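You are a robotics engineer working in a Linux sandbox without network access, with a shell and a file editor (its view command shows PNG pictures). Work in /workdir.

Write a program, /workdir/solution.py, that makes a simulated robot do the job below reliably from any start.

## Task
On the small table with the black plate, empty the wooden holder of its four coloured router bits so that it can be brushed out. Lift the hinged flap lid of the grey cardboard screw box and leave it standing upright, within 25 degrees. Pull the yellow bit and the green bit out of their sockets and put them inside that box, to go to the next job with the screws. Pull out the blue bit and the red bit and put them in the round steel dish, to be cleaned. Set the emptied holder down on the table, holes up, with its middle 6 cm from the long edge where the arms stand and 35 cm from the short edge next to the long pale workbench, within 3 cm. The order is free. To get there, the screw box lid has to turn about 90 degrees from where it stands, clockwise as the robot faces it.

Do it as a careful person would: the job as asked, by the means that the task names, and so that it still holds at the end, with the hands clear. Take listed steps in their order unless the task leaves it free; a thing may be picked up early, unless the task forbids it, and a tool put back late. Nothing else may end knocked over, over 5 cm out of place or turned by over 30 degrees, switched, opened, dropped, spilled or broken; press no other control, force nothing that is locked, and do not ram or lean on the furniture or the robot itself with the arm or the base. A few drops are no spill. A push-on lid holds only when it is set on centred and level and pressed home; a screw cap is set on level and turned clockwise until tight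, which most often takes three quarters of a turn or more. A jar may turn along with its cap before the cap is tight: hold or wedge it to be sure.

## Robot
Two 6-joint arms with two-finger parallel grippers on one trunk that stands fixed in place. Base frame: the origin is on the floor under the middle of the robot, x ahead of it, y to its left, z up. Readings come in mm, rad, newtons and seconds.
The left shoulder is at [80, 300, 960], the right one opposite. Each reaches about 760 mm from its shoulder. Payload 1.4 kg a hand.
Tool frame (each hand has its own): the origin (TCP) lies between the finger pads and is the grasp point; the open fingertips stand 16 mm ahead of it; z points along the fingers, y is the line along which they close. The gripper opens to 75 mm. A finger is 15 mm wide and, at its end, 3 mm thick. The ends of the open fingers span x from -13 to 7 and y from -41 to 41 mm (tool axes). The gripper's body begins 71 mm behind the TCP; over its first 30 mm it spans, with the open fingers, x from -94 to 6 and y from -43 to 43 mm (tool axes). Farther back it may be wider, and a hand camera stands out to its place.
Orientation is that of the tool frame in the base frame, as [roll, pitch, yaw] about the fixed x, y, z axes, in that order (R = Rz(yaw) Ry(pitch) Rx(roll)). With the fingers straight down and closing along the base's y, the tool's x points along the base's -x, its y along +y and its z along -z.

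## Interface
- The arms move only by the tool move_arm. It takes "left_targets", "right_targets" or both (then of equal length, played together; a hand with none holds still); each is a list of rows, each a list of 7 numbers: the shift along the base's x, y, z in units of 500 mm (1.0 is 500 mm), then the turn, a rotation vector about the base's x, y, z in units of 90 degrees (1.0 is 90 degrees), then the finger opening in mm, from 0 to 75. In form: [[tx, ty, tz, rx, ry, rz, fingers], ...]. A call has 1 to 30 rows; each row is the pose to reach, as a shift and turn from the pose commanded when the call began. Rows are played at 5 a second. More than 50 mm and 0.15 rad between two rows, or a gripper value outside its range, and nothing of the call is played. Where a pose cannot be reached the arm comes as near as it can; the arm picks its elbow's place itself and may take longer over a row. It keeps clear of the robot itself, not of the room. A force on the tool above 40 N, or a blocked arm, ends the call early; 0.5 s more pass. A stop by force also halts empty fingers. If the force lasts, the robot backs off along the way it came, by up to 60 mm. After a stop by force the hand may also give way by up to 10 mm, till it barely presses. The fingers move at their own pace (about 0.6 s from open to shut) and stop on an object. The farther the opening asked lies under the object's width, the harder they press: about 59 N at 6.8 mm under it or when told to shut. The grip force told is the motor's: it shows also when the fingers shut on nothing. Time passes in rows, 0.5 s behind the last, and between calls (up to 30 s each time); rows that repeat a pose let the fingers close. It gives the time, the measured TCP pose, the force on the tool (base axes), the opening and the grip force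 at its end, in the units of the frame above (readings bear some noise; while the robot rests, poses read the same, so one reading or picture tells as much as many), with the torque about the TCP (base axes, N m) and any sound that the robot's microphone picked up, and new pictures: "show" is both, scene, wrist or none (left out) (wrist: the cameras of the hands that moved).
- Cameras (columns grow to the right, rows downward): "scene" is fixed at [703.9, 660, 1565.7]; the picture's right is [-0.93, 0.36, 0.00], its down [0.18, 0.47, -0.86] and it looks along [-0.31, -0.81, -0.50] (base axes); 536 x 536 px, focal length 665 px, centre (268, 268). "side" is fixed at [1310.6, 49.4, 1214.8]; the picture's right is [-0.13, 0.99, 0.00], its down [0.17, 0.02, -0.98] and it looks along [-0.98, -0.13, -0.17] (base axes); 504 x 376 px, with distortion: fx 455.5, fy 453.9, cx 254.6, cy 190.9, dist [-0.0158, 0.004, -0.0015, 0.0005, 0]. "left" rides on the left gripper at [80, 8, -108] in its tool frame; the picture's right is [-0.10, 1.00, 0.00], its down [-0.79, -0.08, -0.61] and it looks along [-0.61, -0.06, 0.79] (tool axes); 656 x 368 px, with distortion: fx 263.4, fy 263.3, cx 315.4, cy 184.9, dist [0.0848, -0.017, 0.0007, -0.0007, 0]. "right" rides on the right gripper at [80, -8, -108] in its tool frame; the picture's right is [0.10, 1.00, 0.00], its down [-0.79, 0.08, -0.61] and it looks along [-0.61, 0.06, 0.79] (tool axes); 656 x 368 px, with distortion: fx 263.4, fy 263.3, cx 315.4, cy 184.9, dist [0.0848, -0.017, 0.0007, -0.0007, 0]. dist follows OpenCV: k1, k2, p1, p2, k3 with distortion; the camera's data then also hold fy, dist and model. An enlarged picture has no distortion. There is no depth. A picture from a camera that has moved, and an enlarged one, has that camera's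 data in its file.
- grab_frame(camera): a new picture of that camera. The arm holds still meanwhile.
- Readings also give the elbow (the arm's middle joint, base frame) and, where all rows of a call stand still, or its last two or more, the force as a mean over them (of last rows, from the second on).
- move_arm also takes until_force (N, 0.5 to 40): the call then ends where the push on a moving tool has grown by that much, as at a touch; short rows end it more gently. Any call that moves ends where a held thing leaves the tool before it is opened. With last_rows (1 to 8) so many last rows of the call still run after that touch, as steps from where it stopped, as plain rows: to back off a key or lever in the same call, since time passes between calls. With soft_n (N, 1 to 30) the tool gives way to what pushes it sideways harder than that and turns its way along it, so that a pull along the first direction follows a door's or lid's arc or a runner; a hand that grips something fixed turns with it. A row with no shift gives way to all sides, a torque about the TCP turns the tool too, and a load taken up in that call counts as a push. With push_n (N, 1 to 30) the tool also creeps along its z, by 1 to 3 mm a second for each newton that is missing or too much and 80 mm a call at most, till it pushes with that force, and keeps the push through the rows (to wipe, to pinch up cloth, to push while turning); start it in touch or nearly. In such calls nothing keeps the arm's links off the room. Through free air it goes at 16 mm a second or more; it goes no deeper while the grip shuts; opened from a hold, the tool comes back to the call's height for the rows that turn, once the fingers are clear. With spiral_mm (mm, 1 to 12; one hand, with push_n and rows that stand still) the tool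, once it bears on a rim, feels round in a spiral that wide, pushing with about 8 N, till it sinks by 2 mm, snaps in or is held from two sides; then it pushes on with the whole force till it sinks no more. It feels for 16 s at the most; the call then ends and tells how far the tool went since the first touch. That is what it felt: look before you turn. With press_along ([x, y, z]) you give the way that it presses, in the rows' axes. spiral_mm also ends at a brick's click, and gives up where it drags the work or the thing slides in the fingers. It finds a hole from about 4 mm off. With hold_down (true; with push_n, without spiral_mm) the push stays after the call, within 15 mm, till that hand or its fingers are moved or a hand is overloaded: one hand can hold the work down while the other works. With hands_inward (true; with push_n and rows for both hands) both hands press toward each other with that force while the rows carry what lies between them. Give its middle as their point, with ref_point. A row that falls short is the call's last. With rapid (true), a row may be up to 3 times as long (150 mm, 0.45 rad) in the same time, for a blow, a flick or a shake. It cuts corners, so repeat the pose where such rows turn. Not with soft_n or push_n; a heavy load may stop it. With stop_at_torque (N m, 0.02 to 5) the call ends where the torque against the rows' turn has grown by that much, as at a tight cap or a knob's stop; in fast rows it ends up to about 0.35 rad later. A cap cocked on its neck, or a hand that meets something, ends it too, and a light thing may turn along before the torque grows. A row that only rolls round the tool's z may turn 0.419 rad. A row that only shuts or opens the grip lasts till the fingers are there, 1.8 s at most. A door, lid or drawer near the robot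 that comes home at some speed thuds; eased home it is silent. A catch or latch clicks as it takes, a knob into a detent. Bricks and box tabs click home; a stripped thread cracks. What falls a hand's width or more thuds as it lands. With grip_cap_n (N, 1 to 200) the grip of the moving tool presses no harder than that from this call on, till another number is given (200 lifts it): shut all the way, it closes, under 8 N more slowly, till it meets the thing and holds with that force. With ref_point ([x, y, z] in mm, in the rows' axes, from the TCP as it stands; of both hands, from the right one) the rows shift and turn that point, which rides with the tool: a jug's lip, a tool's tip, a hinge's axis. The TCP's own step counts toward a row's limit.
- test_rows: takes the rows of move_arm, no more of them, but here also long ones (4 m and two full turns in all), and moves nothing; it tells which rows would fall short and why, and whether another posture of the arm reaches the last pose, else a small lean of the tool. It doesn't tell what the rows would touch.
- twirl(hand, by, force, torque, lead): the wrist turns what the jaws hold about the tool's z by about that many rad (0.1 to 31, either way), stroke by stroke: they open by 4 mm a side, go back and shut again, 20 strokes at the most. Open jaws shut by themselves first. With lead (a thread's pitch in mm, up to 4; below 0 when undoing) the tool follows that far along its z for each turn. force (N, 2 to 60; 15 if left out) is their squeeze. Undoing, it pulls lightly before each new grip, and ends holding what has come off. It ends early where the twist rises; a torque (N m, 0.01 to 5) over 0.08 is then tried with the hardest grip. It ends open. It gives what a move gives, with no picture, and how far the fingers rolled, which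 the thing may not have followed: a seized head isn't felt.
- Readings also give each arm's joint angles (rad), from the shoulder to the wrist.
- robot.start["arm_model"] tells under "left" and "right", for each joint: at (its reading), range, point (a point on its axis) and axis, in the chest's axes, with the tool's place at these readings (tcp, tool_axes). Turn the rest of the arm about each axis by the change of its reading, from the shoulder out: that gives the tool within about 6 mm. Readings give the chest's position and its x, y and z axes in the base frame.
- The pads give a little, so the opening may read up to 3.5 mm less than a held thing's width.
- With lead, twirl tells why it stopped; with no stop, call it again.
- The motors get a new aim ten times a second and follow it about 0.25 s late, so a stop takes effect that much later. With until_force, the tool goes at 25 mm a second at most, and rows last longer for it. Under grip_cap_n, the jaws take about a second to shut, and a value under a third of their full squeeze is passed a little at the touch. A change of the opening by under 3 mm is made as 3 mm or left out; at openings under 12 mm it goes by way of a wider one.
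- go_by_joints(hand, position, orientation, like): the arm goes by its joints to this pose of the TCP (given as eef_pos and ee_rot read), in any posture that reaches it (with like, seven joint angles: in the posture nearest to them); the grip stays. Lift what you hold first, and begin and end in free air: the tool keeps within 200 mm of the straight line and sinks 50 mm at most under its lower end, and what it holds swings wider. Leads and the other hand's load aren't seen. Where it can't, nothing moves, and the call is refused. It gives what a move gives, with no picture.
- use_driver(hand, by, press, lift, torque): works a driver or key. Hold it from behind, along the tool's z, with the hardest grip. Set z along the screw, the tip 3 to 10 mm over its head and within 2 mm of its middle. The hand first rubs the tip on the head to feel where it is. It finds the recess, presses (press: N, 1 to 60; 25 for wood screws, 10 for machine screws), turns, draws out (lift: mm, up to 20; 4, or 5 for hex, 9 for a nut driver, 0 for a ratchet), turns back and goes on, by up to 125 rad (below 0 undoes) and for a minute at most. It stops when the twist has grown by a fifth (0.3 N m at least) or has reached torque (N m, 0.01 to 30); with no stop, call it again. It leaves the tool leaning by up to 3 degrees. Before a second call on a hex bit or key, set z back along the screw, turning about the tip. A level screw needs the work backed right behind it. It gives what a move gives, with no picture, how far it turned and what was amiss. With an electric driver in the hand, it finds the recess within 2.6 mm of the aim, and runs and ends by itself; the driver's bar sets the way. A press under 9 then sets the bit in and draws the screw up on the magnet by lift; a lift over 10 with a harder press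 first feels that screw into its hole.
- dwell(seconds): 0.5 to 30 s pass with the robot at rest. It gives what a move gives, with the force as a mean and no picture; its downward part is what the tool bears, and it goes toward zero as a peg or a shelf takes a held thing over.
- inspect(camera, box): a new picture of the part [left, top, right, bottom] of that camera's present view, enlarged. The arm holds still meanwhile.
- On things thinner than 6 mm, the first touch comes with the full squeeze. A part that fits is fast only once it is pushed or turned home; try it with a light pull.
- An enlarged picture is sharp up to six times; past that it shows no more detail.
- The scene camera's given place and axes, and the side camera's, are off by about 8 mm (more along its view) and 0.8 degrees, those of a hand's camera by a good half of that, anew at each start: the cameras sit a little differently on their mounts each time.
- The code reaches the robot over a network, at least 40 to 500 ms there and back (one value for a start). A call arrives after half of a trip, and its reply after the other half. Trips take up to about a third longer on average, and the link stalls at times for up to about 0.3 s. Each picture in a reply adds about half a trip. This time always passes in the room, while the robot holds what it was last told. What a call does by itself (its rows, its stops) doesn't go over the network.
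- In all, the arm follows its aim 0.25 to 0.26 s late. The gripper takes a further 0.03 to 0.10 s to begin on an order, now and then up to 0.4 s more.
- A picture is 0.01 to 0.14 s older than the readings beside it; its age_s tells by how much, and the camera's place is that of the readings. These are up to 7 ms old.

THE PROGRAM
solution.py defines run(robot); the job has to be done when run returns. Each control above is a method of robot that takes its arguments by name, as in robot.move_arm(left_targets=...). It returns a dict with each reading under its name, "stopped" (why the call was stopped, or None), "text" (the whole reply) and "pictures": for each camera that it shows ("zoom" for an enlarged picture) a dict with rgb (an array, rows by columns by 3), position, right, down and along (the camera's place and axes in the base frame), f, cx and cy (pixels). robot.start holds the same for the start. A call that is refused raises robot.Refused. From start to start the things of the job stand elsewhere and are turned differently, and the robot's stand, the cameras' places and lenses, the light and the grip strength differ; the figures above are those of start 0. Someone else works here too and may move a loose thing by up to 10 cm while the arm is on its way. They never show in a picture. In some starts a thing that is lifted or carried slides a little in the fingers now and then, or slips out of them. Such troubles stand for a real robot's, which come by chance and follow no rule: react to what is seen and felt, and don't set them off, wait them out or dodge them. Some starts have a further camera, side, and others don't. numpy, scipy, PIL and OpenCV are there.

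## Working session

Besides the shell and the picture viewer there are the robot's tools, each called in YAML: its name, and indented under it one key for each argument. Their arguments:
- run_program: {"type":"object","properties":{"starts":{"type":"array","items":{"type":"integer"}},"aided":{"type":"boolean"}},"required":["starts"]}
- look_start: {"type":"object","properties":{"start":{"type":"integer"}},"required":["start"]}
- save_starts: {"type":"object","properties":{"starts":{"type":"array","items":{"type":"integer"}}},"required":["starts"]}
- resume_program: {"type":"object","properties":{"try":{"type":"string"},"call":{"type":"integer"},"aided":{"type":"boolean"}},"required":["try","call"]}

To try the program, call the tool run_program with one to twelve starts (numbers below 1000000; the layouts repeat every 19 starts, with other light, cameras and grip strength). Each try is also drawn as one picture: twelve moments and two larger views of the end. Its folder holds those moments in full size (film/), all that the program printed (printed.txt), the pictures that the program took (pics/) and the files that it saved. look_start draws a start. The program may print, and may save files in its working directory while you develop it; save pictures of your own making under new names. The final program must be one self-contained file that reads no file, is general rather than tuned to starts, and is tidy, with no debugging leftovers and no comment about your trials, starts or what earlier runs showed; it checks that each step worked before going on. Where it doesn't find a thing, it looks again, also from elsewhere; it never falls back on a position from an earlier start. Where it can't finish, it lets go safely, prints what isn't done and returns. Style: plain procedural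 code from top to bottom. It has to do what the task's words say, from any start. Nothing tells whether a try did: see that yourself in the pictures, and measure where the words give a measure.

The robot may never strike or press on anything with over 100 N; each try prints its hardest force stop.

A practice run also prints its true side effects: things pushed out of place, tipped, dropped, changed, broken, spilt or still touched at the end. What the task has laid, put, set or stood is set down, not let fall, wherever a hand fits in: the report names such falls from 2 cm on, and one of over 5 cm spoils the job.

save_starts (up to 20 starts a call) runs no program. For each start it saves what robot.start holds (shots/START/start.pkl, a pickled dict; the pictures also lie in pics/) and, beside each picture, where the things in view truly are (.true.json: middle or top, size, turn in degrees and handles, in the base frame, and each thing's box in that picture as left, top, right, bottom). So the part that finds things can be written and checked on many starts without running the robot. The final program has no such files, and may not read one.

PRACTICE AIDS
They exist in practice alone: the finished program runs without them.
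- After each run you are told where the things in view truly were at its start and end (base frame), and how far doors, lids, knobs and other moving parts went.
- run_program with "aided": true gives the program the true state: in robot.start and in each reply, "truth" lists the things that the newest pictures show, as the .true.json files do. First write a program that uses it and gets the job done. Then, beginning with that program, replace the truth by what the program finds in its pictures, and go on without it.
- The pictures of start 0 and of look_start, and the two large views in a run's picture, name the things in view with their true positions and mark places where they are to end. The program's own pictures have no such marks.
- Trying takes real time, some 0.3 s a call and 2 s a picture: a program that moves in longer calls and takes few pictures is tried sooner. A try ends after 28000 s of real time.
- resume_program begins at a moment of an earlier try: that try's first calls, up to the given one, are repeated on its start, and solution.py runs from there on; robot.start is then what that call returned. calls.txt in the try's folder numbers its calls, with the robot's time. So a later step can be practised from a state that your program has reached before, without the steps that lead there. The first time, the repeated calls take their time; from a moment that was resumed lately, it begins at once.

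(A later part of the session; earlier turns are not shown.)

```bash
cd /workdir && cat src/c_vision.py src/d_motion.py
```

```text
# ---------------------------------------------------------------- matching shapes to pictures

DIRECTIONS = 12
COLOURS = ("black", "pale", "grey", "wood", "ink", *BITS)


def camera_pose(picture):
    pose = frame(picture["position"])
    axes = np.column_stack([picture[key] for key in ("right", "down", "along")])
    pose[:3, :3] = Rotation.from_matrix(axes).as_matrix()
    return pose


def make_view(picture, pose):
    """A picture freed of distortion, as brightness and two colour differences on a log scale."""
    rgb, seen = picture["rgb"], np.ones(picture["rgb"].shape[:2], np.uint8)
    middle = np.array([picture["cx"], picture["cy"]]) - 0.5
    if picture.get("dist") is not None:
        lens = np.array([[picture["f"], 0, middle[0]], [0, picture["f"], middle[1]], [0, 0, 1]])
        true_lens = lens.copy()
        true_lens[1, 1] = picture.get("fy", picture["f"])
        maps = cv2.initUndistortRectifyMap(true_lens, np.asarray(picture["dist"], float), None, lens,
                                           seen.shape[::-1], cv2.CV_32FC1)
        rgb = cv2.remap(rgb, *maps, cv2.INTER_CUBIC, borderMode=cv2.BORDER_REPLICATE)
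        seen = cv2.remap(seen, *maps, cv2.INTER_NEAREST)
    red, green, blue = np.moveaxis(np.log(rgb.astype(np.float32) + 12), -1, 0)
    image = np.dstack([(red + green + blue) / 3, red - green, green - blue])
    seen = cv2.erode(seen, np.ones((7, 7), np.uint8), borderValue=0) > 0
    return {"image": image, "seen": seen, "pose": pose, "f": picture["f"], "middle": middle,
            "maps": {}, "white": np.array([np.percentile(image[..., 0], 80), 0.09, 0.06])}


def project(view, points, pose=None):
    local = apply(np.linalg.inv(view["pose"] if pose is None else pose), points)
    return view["middle"] + view["f"] * local[..., :2] / np.maximum(local[..., 2:], 1e-3)


def mask_out(view, solids):
    """Leaves out the part of the picture that these solids cover."""
    covered = np.zeros(view["seen"].shape, np.uint8)
    for corners, _ in solids:
        cv2.fillConvexPoly(covered, cv2.convexHull(project(view, corners).clip(-9999, 9999).astype(np.int32)), 1)
    view["seen"] &= cv2.dilate(covered, np.ones((7, 7), np.uint8)) == 0


def in_picture(view, points):
    height, width = view["seen"].shape
    column, row = np.clip(project(view, points), 0, [width - 1, height - 1]).round().astype(int).T
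    return view["seen"][row, column]


def visible(view, points, solids):
    result = in_picture(view, points)
    result[result] = ~hidden(points[result], view["pose"][:3, 3], solids)
    return result


def sample(image, pixels):
    pixels = pixels.astype(np.float32)
    return cv2.remap(image, pixels[..., 0], pixels[..., 1], cv2.INTER_LINEAR,
                     borderMode=cv2.BORDER_REPLICATE)


def balance(view, world):
    """Takes the bare table top as the measure of the picture's brightness and colour cast."""
    spots = grid(np.linspace(20, 430, 16), np.linspace(20, 680, 25), [0])
    offsets = np.abs(spots[:, :2] - [240, 350])
    spots = spots[((offsets[:, 0] > 140) | (offsets[:, 1] > 170)) & (np.abs(offsets[:, 1] - 220) > 25)]
    spots = spots[visible(view, spots, obstacles(world))]
    if len(spots) > 5:
        view["white"] = np.median(sample(view["image"], project(view, spots)[None])[0], axis=0)
        view["maps"] = {}


def ramp(value, start, end):
    return np.clip((value - start) / (end - start), 0, 1)


def colour_maps(image, white):
    """How well each pixel goes with each colour, from 0 to 1."""
    light, warm, lime = np.moveaxis(image - white.astype(np.float32), -1, 0)
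    plain = ramp(np.hypot(warm, lime), 0.35, 0.2)
    return {"black": ramp(light, -0.5, -1.0),
            "pale": ramp(light, -0.7, -0.3) * plain,
            "grey": ramp(light, -1.5, -1.0) * plain * ramp(warm, 0.1, 0.03),
            "wood": ramp(lime, 0.07, 0.16) * ramp(lime, 0.7, 0.5) * ramp(warm, -0.03, 0.04) * ramp(warm, 0.45, 0.3),
            "red": ramp(warm, 0.25, 0.5) * ramp(lime - 0.5 * warm, 0.05, -0.08),
            "ink": ramp(-warm - lime, 0.2, 0.42) * ramp(lime, -0.04, -0.15),
            "blue": ramp(-warm - lime, 0.36, 0.56) * ramp(lime, -0.12, -0.24),
            "green": ramp(warm, -0.1, -0.3) * ramp(lime, 0.05, 0.2),
            "yellow": ramp(lime, 0.45, 0.75) * ramp(warm - 0.5 * lime, 0.1, 0.0)}


def evidence_maps(view, shrink):
    """Maps of edges by direction and of colours, for the picture shrunk by this factor."""
    if shrink not in view["maps"]:
        image = cv2.resize(view["image"], None, fx=1 / shrink, fy=1 / shrink, interpolation=cv2.INTER_AREA)
        seen = cv2.resize(view["seen"].astype(np.float32), image.shape[1::-1], interpolation=cv2.INTER_AREA)
        smooth = cv2.GaussianBlur(image, (0, 0), 0.7) * np.float32([1, 1.5, 1.5])
        across, down = (cv2.Sobel(smooth, cv2.CV_32F, *order) / 8 for order in ((1, 0), (0, 1)))
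        strength = (across ** 2 + down ** 2).sum(-1) + 0.035 ** 2
        cosine, sine = (across ** 2 - down ** 2).sum(-1) / strength, 2 * (across * down).sum(-1) / strength
        doubled = np.arange(DIRECTIONS, dtype=np.float32) * np.float32(2 * np.pi / DIRECTIONS)
        edges = [np.cos(angle) * cosine + np.sin(angle) * sine for angle in doubled]
        colours = colour_maps(image, view["white"])
        maps = [np.maximum(edge, 0) ** 2 - 0.25 * edge ** 2 * (edge < 0) for edge in edges]
        maps += [colours[name] for name in COLOURS]
        view["maps"][shrink] = np.stack([np.pad(cv2.GaussianBlur(each * seen, (0, 0), 0.8), 1) for each in maps])
    return view["maps"][shrink]


def edges_of(part, pose, eye):
    """A part's edges in its own frame, with the outline that its round faces show to the eye."""
    edges, eye = [SHAPES[part]["edges"]], apply(np.linalg.inv(pose), eye)
    for profile in SHAPES[part]["profiles"]:
        for (low, inner), (high, outer) in zip(profile, profile[1:]):
            reach = (inner + (eye[2] - low) * (outer - inner) / (high - low)) / np.hypot(*eye[:2])
            if abs(reach) < 0.95:
                bearings = np.arctan2(eye[1], eye[0]) + np.array([-1, 1]) * np.arccos(reach)
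                edges.append(strokes([[inner * way + low * UP, outer * way + high * UP]
                                      for way in level(bearings)], 3))
    return np.concatenate(edges)


def normals_of(view, edges):
    along = unit(project(view, edges[:, :3] + 0.1 * edges[:, 3:]) - project(view, edges[:, :3]))
    return np.column_stack([-along[:, 1], along[:, 0]])


def edge_channels(view, edges):
    across, down = normals_of(view, edges).T
    return np.round(np.arctan2(down, across) * DIRECTIONS / np.pi).astype(np.int32) % DIRECTIONS


def carried(pose, edges):
    return np.hstack([apply(pose, edges[:, :3]), edges[:, 3:] @ pose[:3, :3].T])


def template(view, pieces, solids):
    """The visible edge points and coloured spots of some parts: places, map numbers, weights."""
    eye = view["pose"][:3, 3]
    edges = np.concatenate([carried(pose, edges_of(part, pose, eye)) for part, pose in pieces])
    points, channels, weights = [edges[:, :3]], [edge_channels(view, edges)], [np.ones(len(edges))]
    for part, pose in pieces:
        for colour, spots in SHAPES[part]["patches"].items():
            points.append(apply(pose, spots))
            channels.append(np.full(len(spots), DIRECTIONS + COLOURS.index(colour)))
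            weights.append(np.full(len(spots), 4.0 if colour in BITS else 2.0))
    points, channels, weights = map(np.concatenate, (points, channels, weights))
    keep = visible(view, points, solids)
    return points[keep], channels[keep].astype(np.int32), weights[keep].astype(np.float32)


def scores(view, pattern, cameras, shrink):
    """How well a template goes with the picture, for each of many camera poses."""
    points, channels, weights = pattern
    maps = evidence_maps(view, shrink)
    height, width = maps.shape[1:]
    lens = np.diag([view["f"] / shrink, view["f"] / shrink, 1.0])
    lens[:2, 2] = (view["middle"] + 0.5) / shrink + 1
    lenses = (lens @ np.linalg.inv(cameras)[:, :3]).astype(np.float32)
    points = np.vstack([points.T, np.ones(len(points))]).astype(np.float32)
    result = []
    for batch in np.array_split(lenses, len(lenses) // 400 + 1):
        depth = np.maximum(batch[:, 2] @ points, 1)
        column = np.clip(batch[:, 0] @ points / depth, 0, width - 1).astype(np.int32)
        row = np.clip(batch[:, 1] @ points / depth, 0, height - 1).astype(np.int32)
        result.append(maps.take((channels * height + row) * width + column) @ weights)
    return np.concatenate(result) / (weights.sum() + 20)


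def nearest_edges(view, pixels, normals, reach):
    """For each pixel, how far along its normal the likeliest edge lies, and how strong it is."""
    steps = np.arange(-reach - 1.5, reach + 1.6, 0.5)
    line = pixels[:, None] + steps[:, None] * normals[:, None]
    aside = normals[:, None, ::-1] * [1, -1]
    profile = sum(sample(view["image"], line + k * aside) for k in (-1, 0, 1)) / 3 * [1, 1.3, 1.3]
    slope = np.linalg.norm(profile[:, 4:] + profile[:, 3:-1] - profile[:, 1:-3] - profile[:, :-4], axis=-1) / 3
    before, here, after = slope[:, :-2], slope[:, 1:-1], slope[:, 2:]
    offsets = steps[3:-3] + 0.25 * (before - after) / np.minimum(before - 2 * here + after, -1e-6)
    strength = here ** 2 / (here ** 2 + 0.04 ** 2) * ((here >= before) & (here > after))
    merit = strength * here ** 0.3 * np.exp(-(steps[3:-3] / reach) ** 2)
    best = np.arange(len(pixels)), merit.argmax(1)
    return np.where(strength[best] > 0, offsets[best], 0), strength[best]


def adjust(view, state, spread, model, reaches):
    """Changes some numbers, each known to within its spread, till edges lie on the picture's.

    model(state) picks the edge points to be used and gives a function from the numbers to the
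    points' pixels, and the edges' normals there. Returns the numbers, and for each point how
    well it found an edge.
    """
    prior, state, spread = np.array(state, float), np.array(state, float), np.array(spread, float)
    for reach in reaches:
        pixels_at, normals = model(state)
        if len(normals) < 5:
            return state, np.zeros(len(normals))
        pixels = pixels_at(state)
        offsets, strength = nearest_edges(view, pixels, normals, reach)
        slopes = np.column_stack([((pixels_at(state + 0.01 * step) - pixels) * normals).sum(1) / 0.01
                                  for step in np.diag(spread)])
        change, tolerance = np.zeros(len(state)), 0.6 + reach / 6
        for _ in range(5):
            weights = strength / (1 + ((offsets - slopes @ change) / tolerance) ** 2) ** 2 / (2 * tolerance) ** 2
            change = np.linalg.solve((slopes.T * weights) @ slopes + np.eye(len(state)),
                                     (slopes.T * weights) @ offsets + (prior - state) / spread)
        state += change * spread
    return state, strength * np.exp(-((offsets - slopes @ change) / 1.5) ** 2)


def refine(view, world, camera_spread, spreads, reaches=(5, 4, 3, 2, 2)):
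    """Fits the camera's pose and the places of the things named in spreads to the picture.

    Returns those places and, for the table, the lid and each thing of which enough is in view,
    how well it matches (from 0 to 1) and on how many edge points.
    """
    names, start = ["table"] + list(world["places"]), view["pose"]
    ends = np.cumsum([6] + [len(world["places"][name]) for name in spreads])
    owners = []

    def unpack(state):
        places = {name: state[begin:end] for name, begin, end in zip(spreads, ends, ends[1:])}
        return start @ frame(state[:3], state[3:6]), {**world, "places": {**world["places"], **places}}

    def model(state):
        view["pose"], now = unpack(state)
        pieces = [piece for name in names for piece in parts(now, name)]
        local = [edges_of(part, pose, view["pose"][:3, 3]) for part, pose in pieces]
        edges = np.concatenate([carried(pose, each) for (_, pose), each in zip(pieces, local)])
        keep = visible(view, edges[:, :3], obstacles(now))
        owners[:] = np.repeat([part for part, _ in pieces], [len(each) for each in local])[keep]

        def pixels_at(trial):
            camera, then = unpack(trial)
            poses = [pose for name in names for _, pose in parts(then, name)]
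            points = np.concatenate([apply(pose, each[:, :3]) for pose, each in zip(poses, local)])
            return project(view, points[keep], camera)

        return pixels_at, normals_of(view, edges[keep])

    state = np.concatenate([np.zeros(6)] + [world["places"][name] for name in spreads])
    state, found = adjust(view, state, np.concatenate([np.repeat(camera_spread, 3), *spreads.values()]),
                          model, reaches)
    view["pose"], now = unpack(state)
    matches, groups = {}, {name: parts(now, name) for name in names}
    if "box" in groups:
        groups["lid"] = groups["box"][1:]
    for name, pieces in groups.items():
        own = found[np.array([owner in dict(pieces) for owner in owners], bool)]
        if len(own) >= 25:
            pattern = template(view, pieces, obstacles(now))
            shrink = 1 if view["f"] < 1.2 * np.linalg.norm(pattern[0].mean(0) - view["pose"][:3, 3]) else 2
            matches[name] = (own.mean() + scores(view, pattern, view["pose"][None], shrink)[0]) / 2, len(own)
    return {name: now["places"][name] for name in spreads}, matches


def aim(view, world, shift, turn, shrinks):
    """Searches around the camera's pose for the one from which the known things look as pictured."""
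    start = view["pose"]
    pieces = [piece for name in ["table", *world["places"]] for piece in parts(world, name)]
    pattern = template(view, pieces, obstacles(world))
    spread = np.repeat([shift, turn], 3)
    trials = RANDOM.normal(size=(5000, 6))
    for shrink in shrinks:
        merit = scores(view, pattern, start @ frame(*np.split(trials * spread, 2, 1)), shrink)
        best = trials[np.argsort(0.002 * (trials ** 2).sum(1) - merit)[:40]]
        trials = RANDOM.multivariate_normal(np.zeros(6), 0.6 * np.cov(best.T) + 1e-4 * np.eye(6), 1200)
        trials = np.vstack([best, trials + best[RANDOM.integers(0, 15, 1200)]])
    view["pose"] = start @ frame(*np.split(best[:5].mean(0) * spread, 2))


def search_table(view):
    """The table's frame in the frame that the view's pose is given in, to within a few cm."""
    best_merit, best, centre = -1, None, np.array([*TABLE / 2, 0])
    shifts = grid(np.arange(-200, 201, 10), np.arange(-300, 301, 10), [0])
    for height, heading in grid(np.arange(800, 961, 40), np.arange(-0.3, 0.31, 0.05)):
        table = placed(frame(turn=heading * UP), centre, np.array([600, 0, height]))
        merit = scores(view, template(view, [("table", table)], []), shifted(view["pose"], -shifts), 4)
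        if merit.max() > best_merit:
            best_merit, best = merit.max(), shifted(table, shifts[merit.argmax()])
    return best


def search(view, world, name, places, radius, step):
    """Slides a thing about each of these places; gives the best distinct spots, best first."""
    found = []
    shifts = grid(*[np.arange(-radius, radius + 1, step)] * 2, [0])
    cameras = shifted(view["pose"], -shifts)
    for place in places:
        pieces = parts(world, name, place)
        solids = [body for part, pose in pieces for body in moved(pose, SHAPES[part]["solids"])]
        blur = step * view["f"] / np.linalg.norm(view["pose"][:3, 3] - [place[0], place[1], 0])
        merit = scores(view, template(view, pieces, solids), cameras, 1 if blur < 3 else 2 if blur < 6 else 4)
        found.append((merit.max(), place + np.pad(shifts[merit.argmax(), :2], (0, len(place) - 2))))
    distinct = []
    for merit, place in sorted(found, key=lambda each: -each[0]):
        if all(np.hypot(*(place - other)[:2]) > 25 or np.cos(place - other)[2:].min() < 0.95 for other in distinct):
            distinct.append(place)
    return distinct[:4]


def find_mount(picture, arm):
    """Where a hand's camera sits in the tool's frame, from how it sees the fingers."""
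    given = np.linalg.inv(forward(arm["hand"], arm["joints"])[0]) @ camera_pose(picture)
    view, edges = make_view(picture, given), finger_edges(arm["gap"])
    shifts = grid(np.arange(-10, 10.1), np.arange(-10, 10.1), np.arange(-24, 24.1, 1.5))
    pattern = edges[:, :3], edge_channels(view, edges), np.ones(len(edges), np.float32)
    merit = scores(view, pattern, given @ frame(shifts), 1) - 0.003 * ((shifts / [2.7, 2.7, 6.5]) ** 2).sum(1)

    def mount(shift):
        return given @ frame(shifts[merit.argmax()] + shift)

    def model(_):
        return lambda shift: project(view, edges[:, :3], mount(shift)), normals_of(view, edges)

    shift, found = adjust(view, np.zeros(3), [3, 3, 5], model, (3, 2, 2))
    return mount(shift), found.mean()


# ---------------------------------------------------------------- moving the arms

# How far each joint stays behind its command, by its friction.
FRICTION = np.array([4, 13, 10, 8, 4, 4]) / 1000
JOINT_ROOM = 0.05
LIMB_RADIUS = 39


def reach(arm, poses):
    """The joint readings at which the tool has these poses, and the room left to their limits."""
    joints = inverse(arm["hand"], arm["base"] @ poses) - arm["offsets"]
    return joints, np.minimum(joints - JOINT_LOW, JOINT_HIGH - joints).min(-1)


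def pose_at(arm, joints):
    return np.linalg.inv(arm["base"]) @ forward(arm["hand"], joints + arm["offsets"])[0]


def tool_pose(arm):
    return pose_at(arm, arm["joints"])


def note(arm, reply):
    arm["joints"] = np.delete(reply[arm["hand"] + "_joint angles"], 2)
    arm["gap"] = reply[arm["hand"] + "_finger_gap"]


def recalibrate(arm, pose):
    """Fits the table's place and the joints' offsets to the poses at which the tool was seen."""
    arm["sightings"] = arm["sightings"][-15:] + [(arm["joints"], pose)]
    joints, poses = map(np.array, zip(*arm["sightings"]))
    weights = np.append(np.ones(len(joints) - 1), 6)[:, None]
    spreads = np.array([10, 10, 10, 0.015, 0.015, 0.015, 0.01, 0.01, 0.01, 0.03, 0.03, 0.03])

    def misfit(numbers):
        change = numbers * spreads
        arm["base"] = arm["first base"] @ frame([*TABLE / 2, 0]) @ frame(change[:3], change[3:6]) @ frame([*-TABLE / 2, 0])
        arm["offsets"] = change[6:]
        expected = pose_at(arm, joints)
        errors = np.hstack([(expected - poses)[:, :3, 3] / 3, turn_between(poses, expected) / 0.015])
        return np.append(errors * weights, numbers)

    misfit(least_squares(misfit, np.zeros(12)).x)


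def surroundings(arm, world, but=()):
    return obstacles(world, but) + CLUTTER + arm["neighbour"]


def clearance(arm, poses, balls, solids, enough, slack=0):
    """For each pose, how far the balls and the forearm keep from the solids and the table.

    The table counts as lower by the slack.
    """
    limb = forward(arm["hand"], inverse(arm["hand"], arm["base"] @ poses))[1]
    points = np.concatenate([apply(poses, balls[:, :3]), apply(np.linalg.inv(arm["base"]), limb)], -2)
    radii = np.append(balls[:, 3], np.full(limb.shape[-2], LIMB_RADIUS))
    return np.minimum(distances(points, radii, solids, enough), points[..., 2] - radii + slack).min(-1)


def subdivide(arm, corners, step):
    """Joint angles along a way, so that the tool goes at most this many mm from one to the next."""
    path = []
    for start, end in zip(corners, corners[1:]):
        poses = forward(arm["hand"], np.linspace(start, end, 11))[0]
        lengths = np.maximum(np.linalg.norm(np.diff(poses[:, :3, 3], axis=0), axis=1),
                             np.linalg.norm(turn_between(poses[:-1], poses[1:]), axis=1) * 320)
        path.extend(np.linspace(start, end, int(10 * lengths.max() / step) + 2)[1:])


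def play(robot, arm, commands):
    """Plays these joint angles as rows, and sees that the arm gets there with what it holds."""
    hand, commands = arm["hand"], subdivide(arm, [arm["command"], *commands], 45)
    for part in np.array_split(commands, (len(commands) + 21) // 22):
        start, poses = forward(hand, arm["command"])[0], forward(hand, part)[0]
        rows = np.column_stack([(poses - start)[:, :3, 3] / 500, turn_between(start, poses) / (np.pi / 2),
                                np.full(len(part), arm["opening"])])
        reply = robot.move_arm(**{hand + "_targets": rows.tolist()})
        note(arm, reply)
        arm["command"] = part[-1]
        slipped = arm["load"] and arm["gap"] < 6
        if reply["stopped"] or np.abs(arm["joints"] - part[-1]).max() > 0.1:
            arm["command"] = arm["target"] = arm["joints"]
            raise Trouble(f"the {hand} arm stopped short: {reply['stopped']}")
        if slipped:
            arm["target"] = arm["command"]
            raise Trouble(f"the {hand} hand has lost its hold")


def drive(robot, arm, corners, step):
    """Moves through these joint angles, leading each joint by as much as it will lag."""
    path = subdivide(arm, [arm["target"], *corners], step)
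    lead, commands = arm["command"] - arm["target"], []
    sag = lead - lead.clip(-FRICTION, FRICTION) if arm["load"] else 0
    for joints, change in zip(path, np.diff(path, axis=0, prepend=[arm["target"]])):
        lead = np.clip(lead + 6 * change, sag - FRICTION, sag + FRICTION)
        commands.append(joints + lead)
    arm["target"] = path[-1]
    play(robot, arm, commands)


def settle(robot, arm, tolerance):
    """Nudges the joints that have come to rest beside their target."""
    for nudges in range(4):
        miss = np.linalg.norm((pose_at(arm, arm["target"]) - tool_pose(arm))[:3, 3])
        if miss < tolerance or nudges == 3:
            break
        error = arm["target"] - arm["joints"]
        sense = np.sign(error)
        lead = sense * np.clip(sense * (arm["command"] - arm["joints"]), FRICTION, 2.5 * FRICTION)
        play(robot, arm, [np.where(np.abs(error) > 0.0018, arm["target"] + lead, arm["command"])])
    if miss > 10:
        raise Trouble(f"the {arm['hand']} arm is held {miss:.0f} mm off its way")


def follow(robot, arm, poses, step=10):
    joints, room = reach(arm, np.asarray(poses))
    if room.min() < 0:
        raise Trouble("the way has got out of reach")
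    drive(robot, arm, joints, step)


def set_fingers(robot, arm, opening):
    if opening != arm["opening"]:
        arm["opening"] = opening
        play(robot, arm, [arm["command"]] * 3)


def balls_of(arm):
    """The hand as it is now, with what it holds."""
    balls = hand_balls(max(arm["gap"], arm["opening"]))
    return np.vstack([balls, load_balls(*arm["load"])]) if arm["load"] else balls


def travel(robot, arm, world, goal):
    """Goes to these joint angles through free air, in as low an arch as clears all things."""
    balls, solids = balls_of(arm), surroundings(arm, world, arm["load"][:1])

    def raised(joints, lift):
        straight, room = reach(arm, shifted(pose_at(arm, joints), lift * UP))
        return straight if room > 0.02 else joints - np.array([0, lift / 500, 0, 0, 0, 0])

    start, best = arm["target"], (-np.inf, [])
    for first, second in sorted(grid(*[(0, 30, 60, 100, 150)] * 2), key=sum):
        corners = [raised(start, first)] * bool(first) + [raised(goal, second)] * bool(second) + [goal]
        poses = pose_at(arm, np.vstack([start, subdivide(arm, [start, *corners], 12)]))
        gaps, places = clearance(arm, poses, balls, solids, 25), poses[:, :3, 3]
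        wanted = [gaps[end] - 2 + 0.2 * np.linalg.norm(places - places[end], axis=1) for end in (0, -1)]
        spare = (gaps - np.minimum(np.minimum(*wanted), 20)).min()
        best = max(best, (spare, corners), key=lambda each: each[0])
        if spare >= 0:
            break
    drive(robot, arm, best[1], 32)
```

```bash
cd /workdir && cat src/e_plan.py src/f_look.py
```

```text
# ---------------------------------------------------------------- planning

# The point of the pads that takes a thing, in the tool's frame.
PAD = np.array([-3.0, 0.0, 3.0])
# The bounds of the tool's pitch, swing and roll.
ATTITUDES = [(0.1, 1.75), (-1.4, 1.4), (-2.0, 2.0)]


def attitudes(arm, point, pitch, swing, roll):
    """The attitudes of the tool near a point."""
    x, y, _ = point - apply(np.linalg.inv(arm["base"]), [60, 300 * SIDE[arm["hand"]], 960])
    return attitude(np.arctan2(y, x) - 0.25 * np.sin(swing), pitch, swing, roll)


def at(turns, point, targets):
    """The attitudes, shifted so that the tool's own point lies at the targets."""
    return frame(targets - turns[..., :3, :3] @ point) @ turns


def lifted(poses, heights):
    return frame(np.multiply.outer(heights, UP)) @ poses


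def judge(arm, ways, merits, tests, margin, keep):
    """The best few of many ways, each a row of tool poses: their numbers, merits and fitness.

    A test is (which poses, balls, solids, slack). A way loses merit for coming closer to a
    solid or the table than the margin, and for bringing a joint near to its limit.
    """
    room = reach(arm, ways)[1].min(-1) - JOINT_ROOM
    merits = merits - 20 * np.maximum(0.15 - room, 0) + 300 * np.minimum(room, 0)
    totals, gaps = np.full(len(ways), -np.inf), np.full(len(ways), float(margin))
    for batch in np.array_split(np.argsort(-merits), len(ways) // 100 + 1):
        bar, totals[batch] = np.sort(totals)[-keep], merits[batch]
        for which, balls, solids, slack in tests:
            batch = batch[totals[batch] > bar]
            if len(batch):
                gaps[batch] = np.minimum(gaps[batch], clearance(
                    arm, ways[batch][:, which], balls, solids, margin, slack).min(-1))
                totals[batch] = merits[batch] - 30 * (1 - gaps[batch] / margin) ** 2
    best = np.argsort(-totals)[:keep]
    return best, totals[best], (gaps[best] > 0) & (room[best] > 0) & (totals[best] > -80)


def choose(arm, ways, merits, tests, margin):
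    """The best of these ways as a plan, or None."""
    best, totals, fit = judge(arm, ways, merits, tests, margin, 1)
    return {"arm": arm, "way": ways[best[0]], "merit": totals[0]} if fit[0] else None


def optimise(arm, bounds, propose, tests, margin):
    """The best plan of those that propose(numbers) makes from numbers within the bounds, or None."""
    low, high = np.array(bounds, float).T
    numbers = RANDOM.uniform(low, high, (2000, len(low)))
    for spread, keep in ((0.08, 24), (0.05, 12), (0.03, 6), (0.015, 3)):
        best = numbers[judge(arm, *propose(*numbers.T), tests, margin, keep)[0]]
        scatter = RANDOM.normal(0, spread * (high - low), (240, len(low)))
        numbers = np.vstack([best, np.clip(np.resize(best, scatter.shape) + scatter, low, high)])
    return choose(arm, *propose(*numbers.T), tests, margin)


def width_of(name):
    return 44.0 if name == "holder" else 2 * max(radius for _, radius in BITS[name]["head"])


def plan_grips(arm, world, name):
    """The best way to grip a bit or the holder for each slant of the fingers, best first."""
    pose, solids, plans = pose_of(world, name), surroundings(arm, world, [name]), []
    loose = name in BITS and name not in world["socketed"]
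    opening = width_of(name) + (24 if name == "holder" else 18 if loose else 11)
    balls, floor = hand_balls(opening), ground(without(world, [name]), pose[None, :3, 3])[0] * loose
    if name == "holder":
        point, headings, slants = 19 * UP, np.radians([90, 270]), range(-60, 61, 10)
    elif loose:
        point, headings, slants = 46 * UP, np.radians(range(0, 360, 6)), range(-165, 166, 15)
    else:
        point, headings, slants = BITS[name]["grip"] * UP, np.radians(range(0, 360, 6)), range(15, 66, 10)
    for slant in slants:
        grips = pose @ at(attitude(headings, np.radians(slant)), PAD, point)
        rise = np.maximum(floor + 1 - lowest(grips, balls[balls[:, 2] > 0]), 0)
        grips = lifted(grips, rise)
        ways = np.stack([lifted(grips @ frame([0, 0, -40]), 10), lifted(grips @ frame([0, 0, -20]), 5),
                         grips, lifted(grips, 20), lifted(grips, 45)], 1)
        merits = np.where(rise < 14, -rise - (0 if loose else abs(slant) / 30), -np.inf)
        walls = [body for body in solids if body[0][:, 2].max() > floor + 1]
        tests = [(slice(0, 3), balls, walls, 7), (slice(3, 5), hand_balls(width_of(name)), walls, 0)]
        plan = choose(arm, ways, merits, tests, 7)
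        if plan:
            plans.append({**plan, "thing": name, "key": 2, "opening": opening})
    return sorted(plans, key=lambda plan: -plan["merit"])


def plan_laying(arm, world, colour, grip, goal):
    """The best way to lay a bit, held in this grip, into the dish or the box, or on the table."""
    floor, rim, spots = {"dish": (DISH_FLOOR, DISH_HEIGHT, [(-20, 20), (-20, 20)]),
                         "box": (SCREW_LEVEL, BOX_HEIGHT, [(-22, 22), (-14, 14)]),
                         "table": (0, 0, [(110, 280), (150, 450)])}[goal]
    middle = np.mean(spots, axis=1)
    pose, opening = pose_of(world, goal), width_of(colour) + 12
    load, balls = load_balls(colour, grip), hand_balls(opening)

    def propose(pitch, swing, roll, x, y, extra):
        turns = attitudes(arm, apply(pose, [*middle, 0]), pitch, swing, roll)
        ends = at(turns, apply(grip, 32 * UP), apply(pose, np.column_stack([x, y, 0 * x])))
        low = np.minimum(lowest(ends, load), lowest(ends, balls[balls[:, 2] > 0]) - 3)
        ends = lifted(ends, floor + 2 - low + np.maximum(extra, 0))
        fall = apply(ends, apply(grip, 38 * UP))[:, 2] - floor - 9
        rise = np.maximum(rim + 12 - lowest(ends, load), 30)
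        merits = -0.25 * fall - 0.6 * np.maximum(fall - 16, 0) - 20 * np.maximum(fall - 40, 0)
        return (np.stack([lifted(ends, share * rise) for share in (1, 0.6, 0.3, 0)], 1),
                merits - 0.08 * np.hypot(x - middle[0], y - middle[1]))

    walls = [body for body in surroundings(arm, world, [colour]) if body[0][:, 2].max() > floor + 1]
    tests = [([3], load, walls, 10), ([3], balls, walls, 10), (slice(0, 3), np.vstack([load, balls]), walls, 10)]
    plan = optimise(arm, [*ATTITUDES, *spots, (-10, 28)], propose, tests, 9)
    return plan and {**plan, "thing": goal, "key": 3, "opening": opening}


def plan_standing(arm, world, grip, spots):
    """The best way to stand the holder, held in this grip, on one of these spots."""
    spot, heading = (np.array(each) for each in zip(*itertools.product(spots, np.radians(range(-180, 180, 5)))))
    ends = frame(np.pad(spot, [(0, 0), (0, 1)]), np.outer(heading, UP)) @ np.linalg.inv(grip)
    ways = np.stack([lifted(ends, height) for height in (35, 15, 5, 0)], 1)
    turned = np.degrees(np.arccos(np.cos(heading - world["places"]["holder"][2])))
    merits = -0.1 * turned - 10 * (turned > 22) - np.hypot(*(spot - HOLDER_GOAL).T) ** 0.7
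    solids = surroundings(arm, world, ["holder"])
    tests = [(slice(0, 4), hand_balls(68), solids, 6), ([3], load_balls("holder", grip), solids, 10)]
    plan = choose(arm, ways, merits, tests, 8)
    return plan and {**plan, "thing": "table", "key": 3, "opening": 68}


def plan_put(arm, world, name, grip):
    if name == "holder":
        return plan_standing(arm, world, grip, HOLDER_GOAL + grid((0, -9), (0, -9, 9)))
    return plan_laying(arm, world, name, grip, BITS[name]["goal"])


def plan_taking(arms, world, name, plan_use):
    """The grip, by either arm, with which a thing is best taken up for what plan_use plans."""
    best, best_merit = None, -np.inf
    for arm, handicap in zip(arms, (0, 8)):
        for plan in plan_grips(arm, world, name)[:6]:
            if plan["merit"] - handicap - 3 > best_merit:
                use = plan_use(arm, world, name, np.linalg.inv(plan["way"][2]) @ pose_of(world, name))
                if use and plan["merit"] + use["merit"] - handicap > best_merit:
                    best, best_merit = plan, plan["merit"] + use["merit"] - handicap
    return best


def plan_push(arm, world, tip, pusher, rest, opening):
    """The best way to push the lid upright with the balls of a pusher that ends in this tip."""
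    place, balls = world["places"]["box"], np.vstack([pusher, rest])
    sense = np.sign(UPRIGHT - place[3])
    angles = np.linspace(place[3], UPRIGHT + 0.07 * sense, int(abs(UPRIGHT - place[3]) / 0.2) + 3)
    lids = np.array([parts(world, "box", [*place[:3], angle])[1][1] for angle in angles])

    def propose(pitch, swing, roll, across, hook, entry):
        turns, way, sinks = attitudes(arm, lids[0, :3, 3], pitch, swing, roll), [], []
        edge = LID_LENGTH - np.interp(across, [-40, -20, -12, 0, 12], [3.5, 0, 0, 6, 0])
        for lid, share in zip(lids, np.clip(angles / 0.6, 0, 1)):
            depth = hook + share * (22 - hook)
            tips = at(turns, tip, apply(lid, np.column_stack([edge - depth, across, 0 * edge])))
            along, aside, above = np.moveaxis(apply(np.linalg.inv(lid) @ tips, pusher[:, :3]), -1, 0)
            under = (along - pusher[:, 3] < LID_LENGTH) & (along > -20) & (np.abs(aside) - pusher[:, 3] < 42)
            sinks.append(np.where(under, sense * above + pusher[:, 3], 0).max(-1))
            way.append(frame(np.outer(-sense * sinks[-1], lid[:3, 2])) @ tips)
        start, back = shifted(way[0], -7 * sense * lids[0, :3, 2]), shifted(way[-1], -15 * sense * lids[-1, :3, 2])
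        before = frame(np.outer(hook + 10, lids[0, :3, 0])) @ start
        outside = frame(28 * (np.outer(np.cos(entry), lids[0, :3, 0]) + np.outer(np.sin(entry), UP))) @ before
        merits = -0.3 * sinks[0] - 0.15 * np.max(sinks, axis=0) - 0.15 * (16 - hook) ** 2 - 0.002 * across ** 2
        return np.stack([outside, before, start, *way, back, shifted(back, 35 * lids[-1, :3, 0])], 1), merits

    solids = surroundings(arm, world, ["lid"])
    tests = [([2], balls, solids, 0), ([0], balls + [0, 0, 0, 6], surroundings(arm, world), 0),
             (slice(1, None), balls, solids, 0)]
    tests += [([index], rest, moved(lid, SHAPES["lid"]["solids"]), 0)
              for index, lid in enumerate([lids[0], lids[0], *lids, lids[-1], lids[-1]], 1)]
    plan = optimise(arm, [*ATTITUDES, (-32, 32), (7, 16), (0, 1.2)], propose, tests, 8)
    return plan and {**plan, "thing": "box", "key": 2, "opening": opening}


def plan_finger_push(arm, world):
    """The best way to push the lid upright with the shut fingers, or with one of the open ones."""
    plans = []
    for opening, side in ((0, 0), (70, -1), (70, 1)):
        balls = hand_balls(opening)
        pushing = (balls[:, 2] > -60) & (side * balls[:, 1] >= 0)
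        tip = np.array([1, side * opening / 2, 16])
        plans.append(plan_push(arm, world, tip, balls[pushing], balls[~pushing], opening))
    return max(filter(None, plans), key=lambda plan: plan["merit"], default=None)


def plan_shank_push(arm, world, colour, grip):
    """The best way to push the lid upright with the shank of a bit that is held in this grip."""
    gone = {**without(world, [colour]), "socketed": [each for each in world["socketed"] if each != colour]}
    return plan_push(arm, gone, grip[:3, 3], load_balls(colour, grip), hand_balls(width_of(colour)), 0)


def plan_close_view(arm, world, pose):
    """A pose in free air near this one, from which the hand's camera sees where the fingers go."""
    back, aside, rise = grid((30, 55, 80, 110, 140), (0, 20, 45), (0, 20, 45, 75)).T
    poses = lifted(pose @ frame(np.column_stack([aside, 0 * back, -back])), rise)
    x, y, z = apply(np.linalg.inv(poses @ arm["mount"]), apply(pose, PAD)).T
    merits = -40 * np.abs(y / z + 0.25) - 5 * np.abs(x / z) - (back + aside + rise) / 25
    return choose(arm, poses[:, None], merits, [([0], balls_of(arm), surroundings(arm, world, arm["load"][:1]), 0)], 25)


def plan_overview(arm, world, point):
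    """A pose well above the things, from which the hand's camera looks steeply at a point."""
    turns = attitudes(arm, point, *np.radians(grid(range(10, 81, 10), range(-40, 41, 20), range(-90, 91, 30))).T)
    sight = unit(np.array([0, -0.3, 1]))
    poses = np.concatenate([at(turns, apply(arm["mount"], distance * sight), point) for distance in (280, 330)])
    steepness = -(poses @ arm["mount"])[:, 2, :3] @ sight
    merits = 10 * steepness - np.abs(reach(arm, poses)[0] - arm["target"]).max(1) + RANDOM.random(len(poses))
    return choose(arm, poses[:, None], merits, [([0], balls_of(arm), surroundings(arm, world, arm["load"][:1]), 0)], 60)


# ---------------------------------------------------------------- keeping track of the things

# How far a fit may change each number of a thing's place, and the match that counts as found.
SPREADS = {"box": (4, 4, 0.05, 0.05), "holder": (4, 4, 0.05), "dish": (4, 4, 0.001),
           **dict.fromkeys(BITS, (4, 4, 0.12, 1, 0.05))}
FOUND = 0.5


def called(name):
    return f"the {name} bit" if name in BITS else f"the {name}"


def scene_view(robot, world, place=None):
    """A new picture from the scene camera; with a place, an enlarged one of what is around it."""
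    known = world["scene"]
    if place is None:
        picture = robot.grab_frame(camera="scene")["pictures"]["scene"]
    else:
        size, point = np.array(known["seen"].shape[::-1]), np.array([place[0], place[1], 50])
        half = size * min(135 * known["f"] / np.linalg.norm(known["pose"][:3, 3] - point) / size[1], 0.5)
        middle = np.clip(project(known, point), half, size - half)
        box = [int(value) for value in (*(middle - half), *(middle + half))]
        picture = robot.inspect(camera="scene", box=box)["pictures"]["zoom"]
    view = make_view(picture, np.linalg.inv(world["table"]) @ camera_pose(picture))
    view["white"] = known["white"]
    balance(view, world)
    return view


def colour_spots(view, world, colour):
    """The spots where a lying bit's head would show as this colour does, likeliest first."""
    xs, ys = np.arange(0, TABLE[0], 4), np.arange(0, TABLE[1], 4)
    spots = grid(xs, ys, [9])
    spots[:, 2] += ground(world, spots)
    shade = colour_maps(cv2.GaussianBlur(view["image"], (0, 0), 0.8), view["white"])[colour]
    strength = sample(shade, project(view, spots).reshape(len(xs), len(ys), 2)).ravel()
    strength[strength > 0] *= visible(view, spots[strength > 0], obstacles(without(world, [colour])))
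    strength = cv2.GaussianBlur(strength.reshape(len(xs), len(ys)), (0, 0), 1.2)
    peaks = ((strength == cv2.dilate(strength, np.ones((9, 9)))) & (strength > 0.15)).ravel()
    return spots[peaks][np.argsort(-strength.ravel()[peaks])][:4]


def in_goal(world, colour, points):
    """Whether one of these points lies down in the dish or the box that a bit belongs in."""
    return (over(world, BITS[colour]["goal"], points) & (points[:, 2] < BOX_HEIGHT)).any()


def shows_in_goal(view, world, colour):
    return in_goal(world, colour, colour_spots(view, world, colour))


def shows_in_socket(view, world, colour):
    whole = {**without(world, [colour]), "socketed": [*world["socketed"], colour]}
    points = apply(pose_of(whole, colour), SHAPES[colour]["patches"][colour])
    points = points[visible(view, points, obstacles(whole))]
    if len(points) < 4:
        return False
    return colour_maps(sample(view["image"], project(view, points)[None]), view["white"])[colour].mean() > 0.25


def guesses(world, name, spots, step):
    """Places of a thing on these spots, turned every way that it can be."""
    last = world["places"].get(name, np.zeros(len(SPREADS[name])))
    turns = last[2] + np.arange(0, {"dish": step, "holder": np.pi}.get(name, 2 * np.pi), step)
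    if name == "holder":
        turns[turns > last[2] + np.pi / 2] -= np.pi
    if name == "box":
        lids = np.linspace(last[3], 0, round(abs(last[3]) / 0.8) + 1)
        return [np.array([*spot[:2], turn, lid]) for spot in spots for turn in turns for lid in lids]
    if name in BITS:
        slope = np.arctan2(width_of(name) / 2 - 6, 50)
        heights = ground(without(world, [name]), np.array(spots)[:, :3]) + 6 + 35 * slope
        return [np.array([*spot[:2], turn, height, np.pi / 2 - slope])
                for spot, height in zip(spots, heights) for turn in turns]
    return [np.array([*spot[:2], turn]) for spot in spots for turn in turns]


def well_in_view(view, world, name):
    """Whether a thing is on the table, and most of each of its parts in the picture."""
    shares = [in_picture(view, apply(pose, SHAPES[part]["edges"][:, :3])).mean()
              for part, pose in parts(world, name) if part == name or part == "lid"]
    return min(shares) > 0.6 and np.all(np.abs(world["places"][name][:2] - TABLE / 2) < TABLE / 2)


def fit_best(view, world, name, places):
    """Fits a thing to the picture from each of these places; keeps the best if it is good."""
    best, best_match = None, FOUND
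    for place in places:
        trial = {**world, "places": {**world["places"], name: place}}
        fitted, matches = refine(dict(view), trial, (0.01, 1e-5), {name: SPREADS[name]}, (8, 5, 3, 2))
        match = matches.get(name, [0])[0]
        if name == "box":
            match = min(match, matches.get("lid", [0])[0] + 0.05)
        if match > best_match and well_in_view(view, trial, name):
            best, best_match = fitted[name], match
    if best is not None:
        world["places"][name] = best
    return best is not None


def fit_lid(view, world):
    """Finds the angle of the lid, whatever it is, on a box that stands where it stood."""
    places = [np.append(world["places"]["box"][:3], angle) for angle in np.arange(0, 2.65, 0.04)]
    return fit_best(view, world, "box", search(view, world, "box", places, 4, 2))


def find_in(view, world, name, enlarge=None):
    """Looks for a thing all over the table, then closer at the likeliest spots."""
    if name in BITS:
        candidates = colour_spots(view, world, name)
    else:
        pitch = 150 if enlarge else 75
        spots = grid(np.arange(pitch / 2, TABLE[0], pitch), np.arange(pitch / 2, TABLE[1], pitch), [30])
        if name in world["places"]:
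            spots = spots[np.hypot(*(spots[:, :2] - world["places"][name][:2]).T) < 110 + pitch]
        spots = spots if enlarge else spots[in_picture(view, spots)]
        candidates = search(view, world, name, guesses(world, name, spots, 0.175), pitch / 2, 4)
    for place in candidates:
        close = enlarge(place) if enlarge else view
        if fit_best(close, world, name, search(close, world, name, guesses(world, name, [place], 0.08), 28, 2)):
            return True
    return False


def find_in_scene(robot, world, name):
    return find_in(scene_view(robot, world), world, name, lambda place: scene_view(robot, world, place))


def register(view, world, expected, doubt):
    """Fits a hand camera's pose and the things' places; gives the mean match first."""
    view["pose"] = expected
    balance(view, world)
    aim(view, world, 4 * doubt, 0.014 * doubt, (8, 4, 4, 4, 2, 2, 1) if doubt > 1 else (4, 4, 2, 2, 1))
    balance(view, world)
    places, matches = refine(view, world, (6, 0.02), {name: SPREADS[name] for name in world["places"]})
    match, count = np.array([(0, 3), *(matches[name] for name in matches if name != "lid")]).T
    return np.average(match, weights=count), view["pose"], places, matches


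def look(robot, arm, world):
    """Takes a picture with a hand's camera, and learns from it where the hand and the things are.

    Things that are missing from their places are searched for. Returns the view, or None if it
    made no sense, and the names of the things that it shows.
    """
    picture = robot.grab_frame(camera=arm["hand"])["pictures"][arm["hand"]]
    if arm["mount match"] < 0.75:
        mount, match = find_mount(picture, arm)
        if match > arm["mount match"]:
            arm["mount"], arm["mount match"] = mount, match
    view = make_view(picture, arm["mount"])
    mask_out(view, hand_solids(arm["gap"]))
    if arm["load"]:
        mask_out(view, moved(arm["load"][1], SHAPES[arm["load"][0]]["solids"]))
    standing, expected = without(world, arm["load"][:1]), tool_pose(arm) @ arm["mount"]
    doubt = 1 if arm["sightings"] else 3
    fits = [register(view, standing, expected, doubt)]
    first = {name: each for name, each in fits[0][3].items() if name != "lid"}
    if any(match < FOUND for match, _ in first.values()):
        fits += [register(view, without(standing, [name]), expected, doubt) for name in first if name != "table"]
    mean, view["pose"], places, matches = max(fits, key=lambda fit: fit[0])
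    if mean < FOUND - 0.03:
        return None, set()
    recalibrate(arm, view["pose"] @ np.linalg.inv(arm["mount"]))
    seen = {name for name, (match, _) in matches.items() if match > FOUND}
    world["places"].update({name: place for name, place in places.items() if name in seen})
    for name, (match, count) in first.items():
        if name not in seen and name != "table" and count >= 50:
            if name == "box" and fit_lid(view, world) or find_in(view, world, name):
                seen.add(name)
            elif match < FOUND - 0.05 or name not in matches:
                find_in_scene(robot, world, name)
    return view, seen


def look_at(robot, arm, world, point):
    """Looks at a point from well above."""
    plan = plan_overview(arm, world, np.array(point, float))
    if plan is None:
        return None, set()
    travel(robot, arm, world, reach(arm, plan["way"][0])[0])
    return look(robot, arm, world)


def views_from_above(robot, arm, world, near):
    """Views of the whole table from a hand's camera, beginning near a place."""
    spots = grid((130, 320), (110, 290, 470))
    for spot in [near, *sorted(spots, key=lambda spot: np.hypot(*(spot - near)))]:
        view, _ = look_at(robot, arm, world, [*spot, 20])
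        if view is not None:
            yield view


def find(robot, arm, world, name):
    """Finds the box, the dish or the holder anew, from the scene camera or else from above."""
    near = world["places"].get(name, TABLE / 2)[:2]
    if not (find_in_scene(robot, world, name)
            or any(find_in(view, world, name) for view in views_from_above(robot, arm, world, near))):
        raise Trouble(f"{called(name)} was not found")


def find_bit(robot, arm, world, colour, near):
    """Finds a bit in its socket, in its goal or lying about, and says whether it did."""
    world["places"].pop(colour, None)
    if colour in world["socketed"]:
        world["socketed"].remove(colour)
    for view in views_from_above(robot, arm, world, near):
        if shows_in_socket(view, world, colour):
            world["socketed"].append(colour)
            return True
        if shows_in_goal(view, world, colour):
            world["done"].add(colour)
            return True
        if find_in(view, world, colour):
            break
    else:
        if not find_in_scene(robot, world, colour):
            return False
    if in_goal(world, colour, apply(pose_of(world, colour), [BIT_MIDDLE])):
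        del world["places"][colour]
        world["done"].add(colour)
    return True


def survey(robot):
    """Finds the table in the scene camera's picture, and what can be seen of the things on it."""
    world, picture = {"places": {}, "socketed": list(BITS), "done": set()}, robot.start["pictures"]["scene"]
    for _ in range(3):
        view = world["scene"] = make_view(picture, camera_pose(picture))
        view["pose"] = np.linalg.inv(search_table(view)) @ view["pose"]
        balance(view, world)
        aim(view, world, 12, 0.015, (4, 2, 2, 1, 1))
        if refine(view, world, (15, 0.02), {})[1].get("table", [0])[0] > FOUND - 0.05:
            break
        picture = robot.grab_frame(camera="scene")["pictures"]["scene"]
    else:
        raise Trouble("the table was not found")
    world["table"] = camera_pose(picture) @ np.linalg.inv(view["pose"])
    for name in ("dish", "holder", "box"):
        find_in_scene(robot, world, name)
    return world
```

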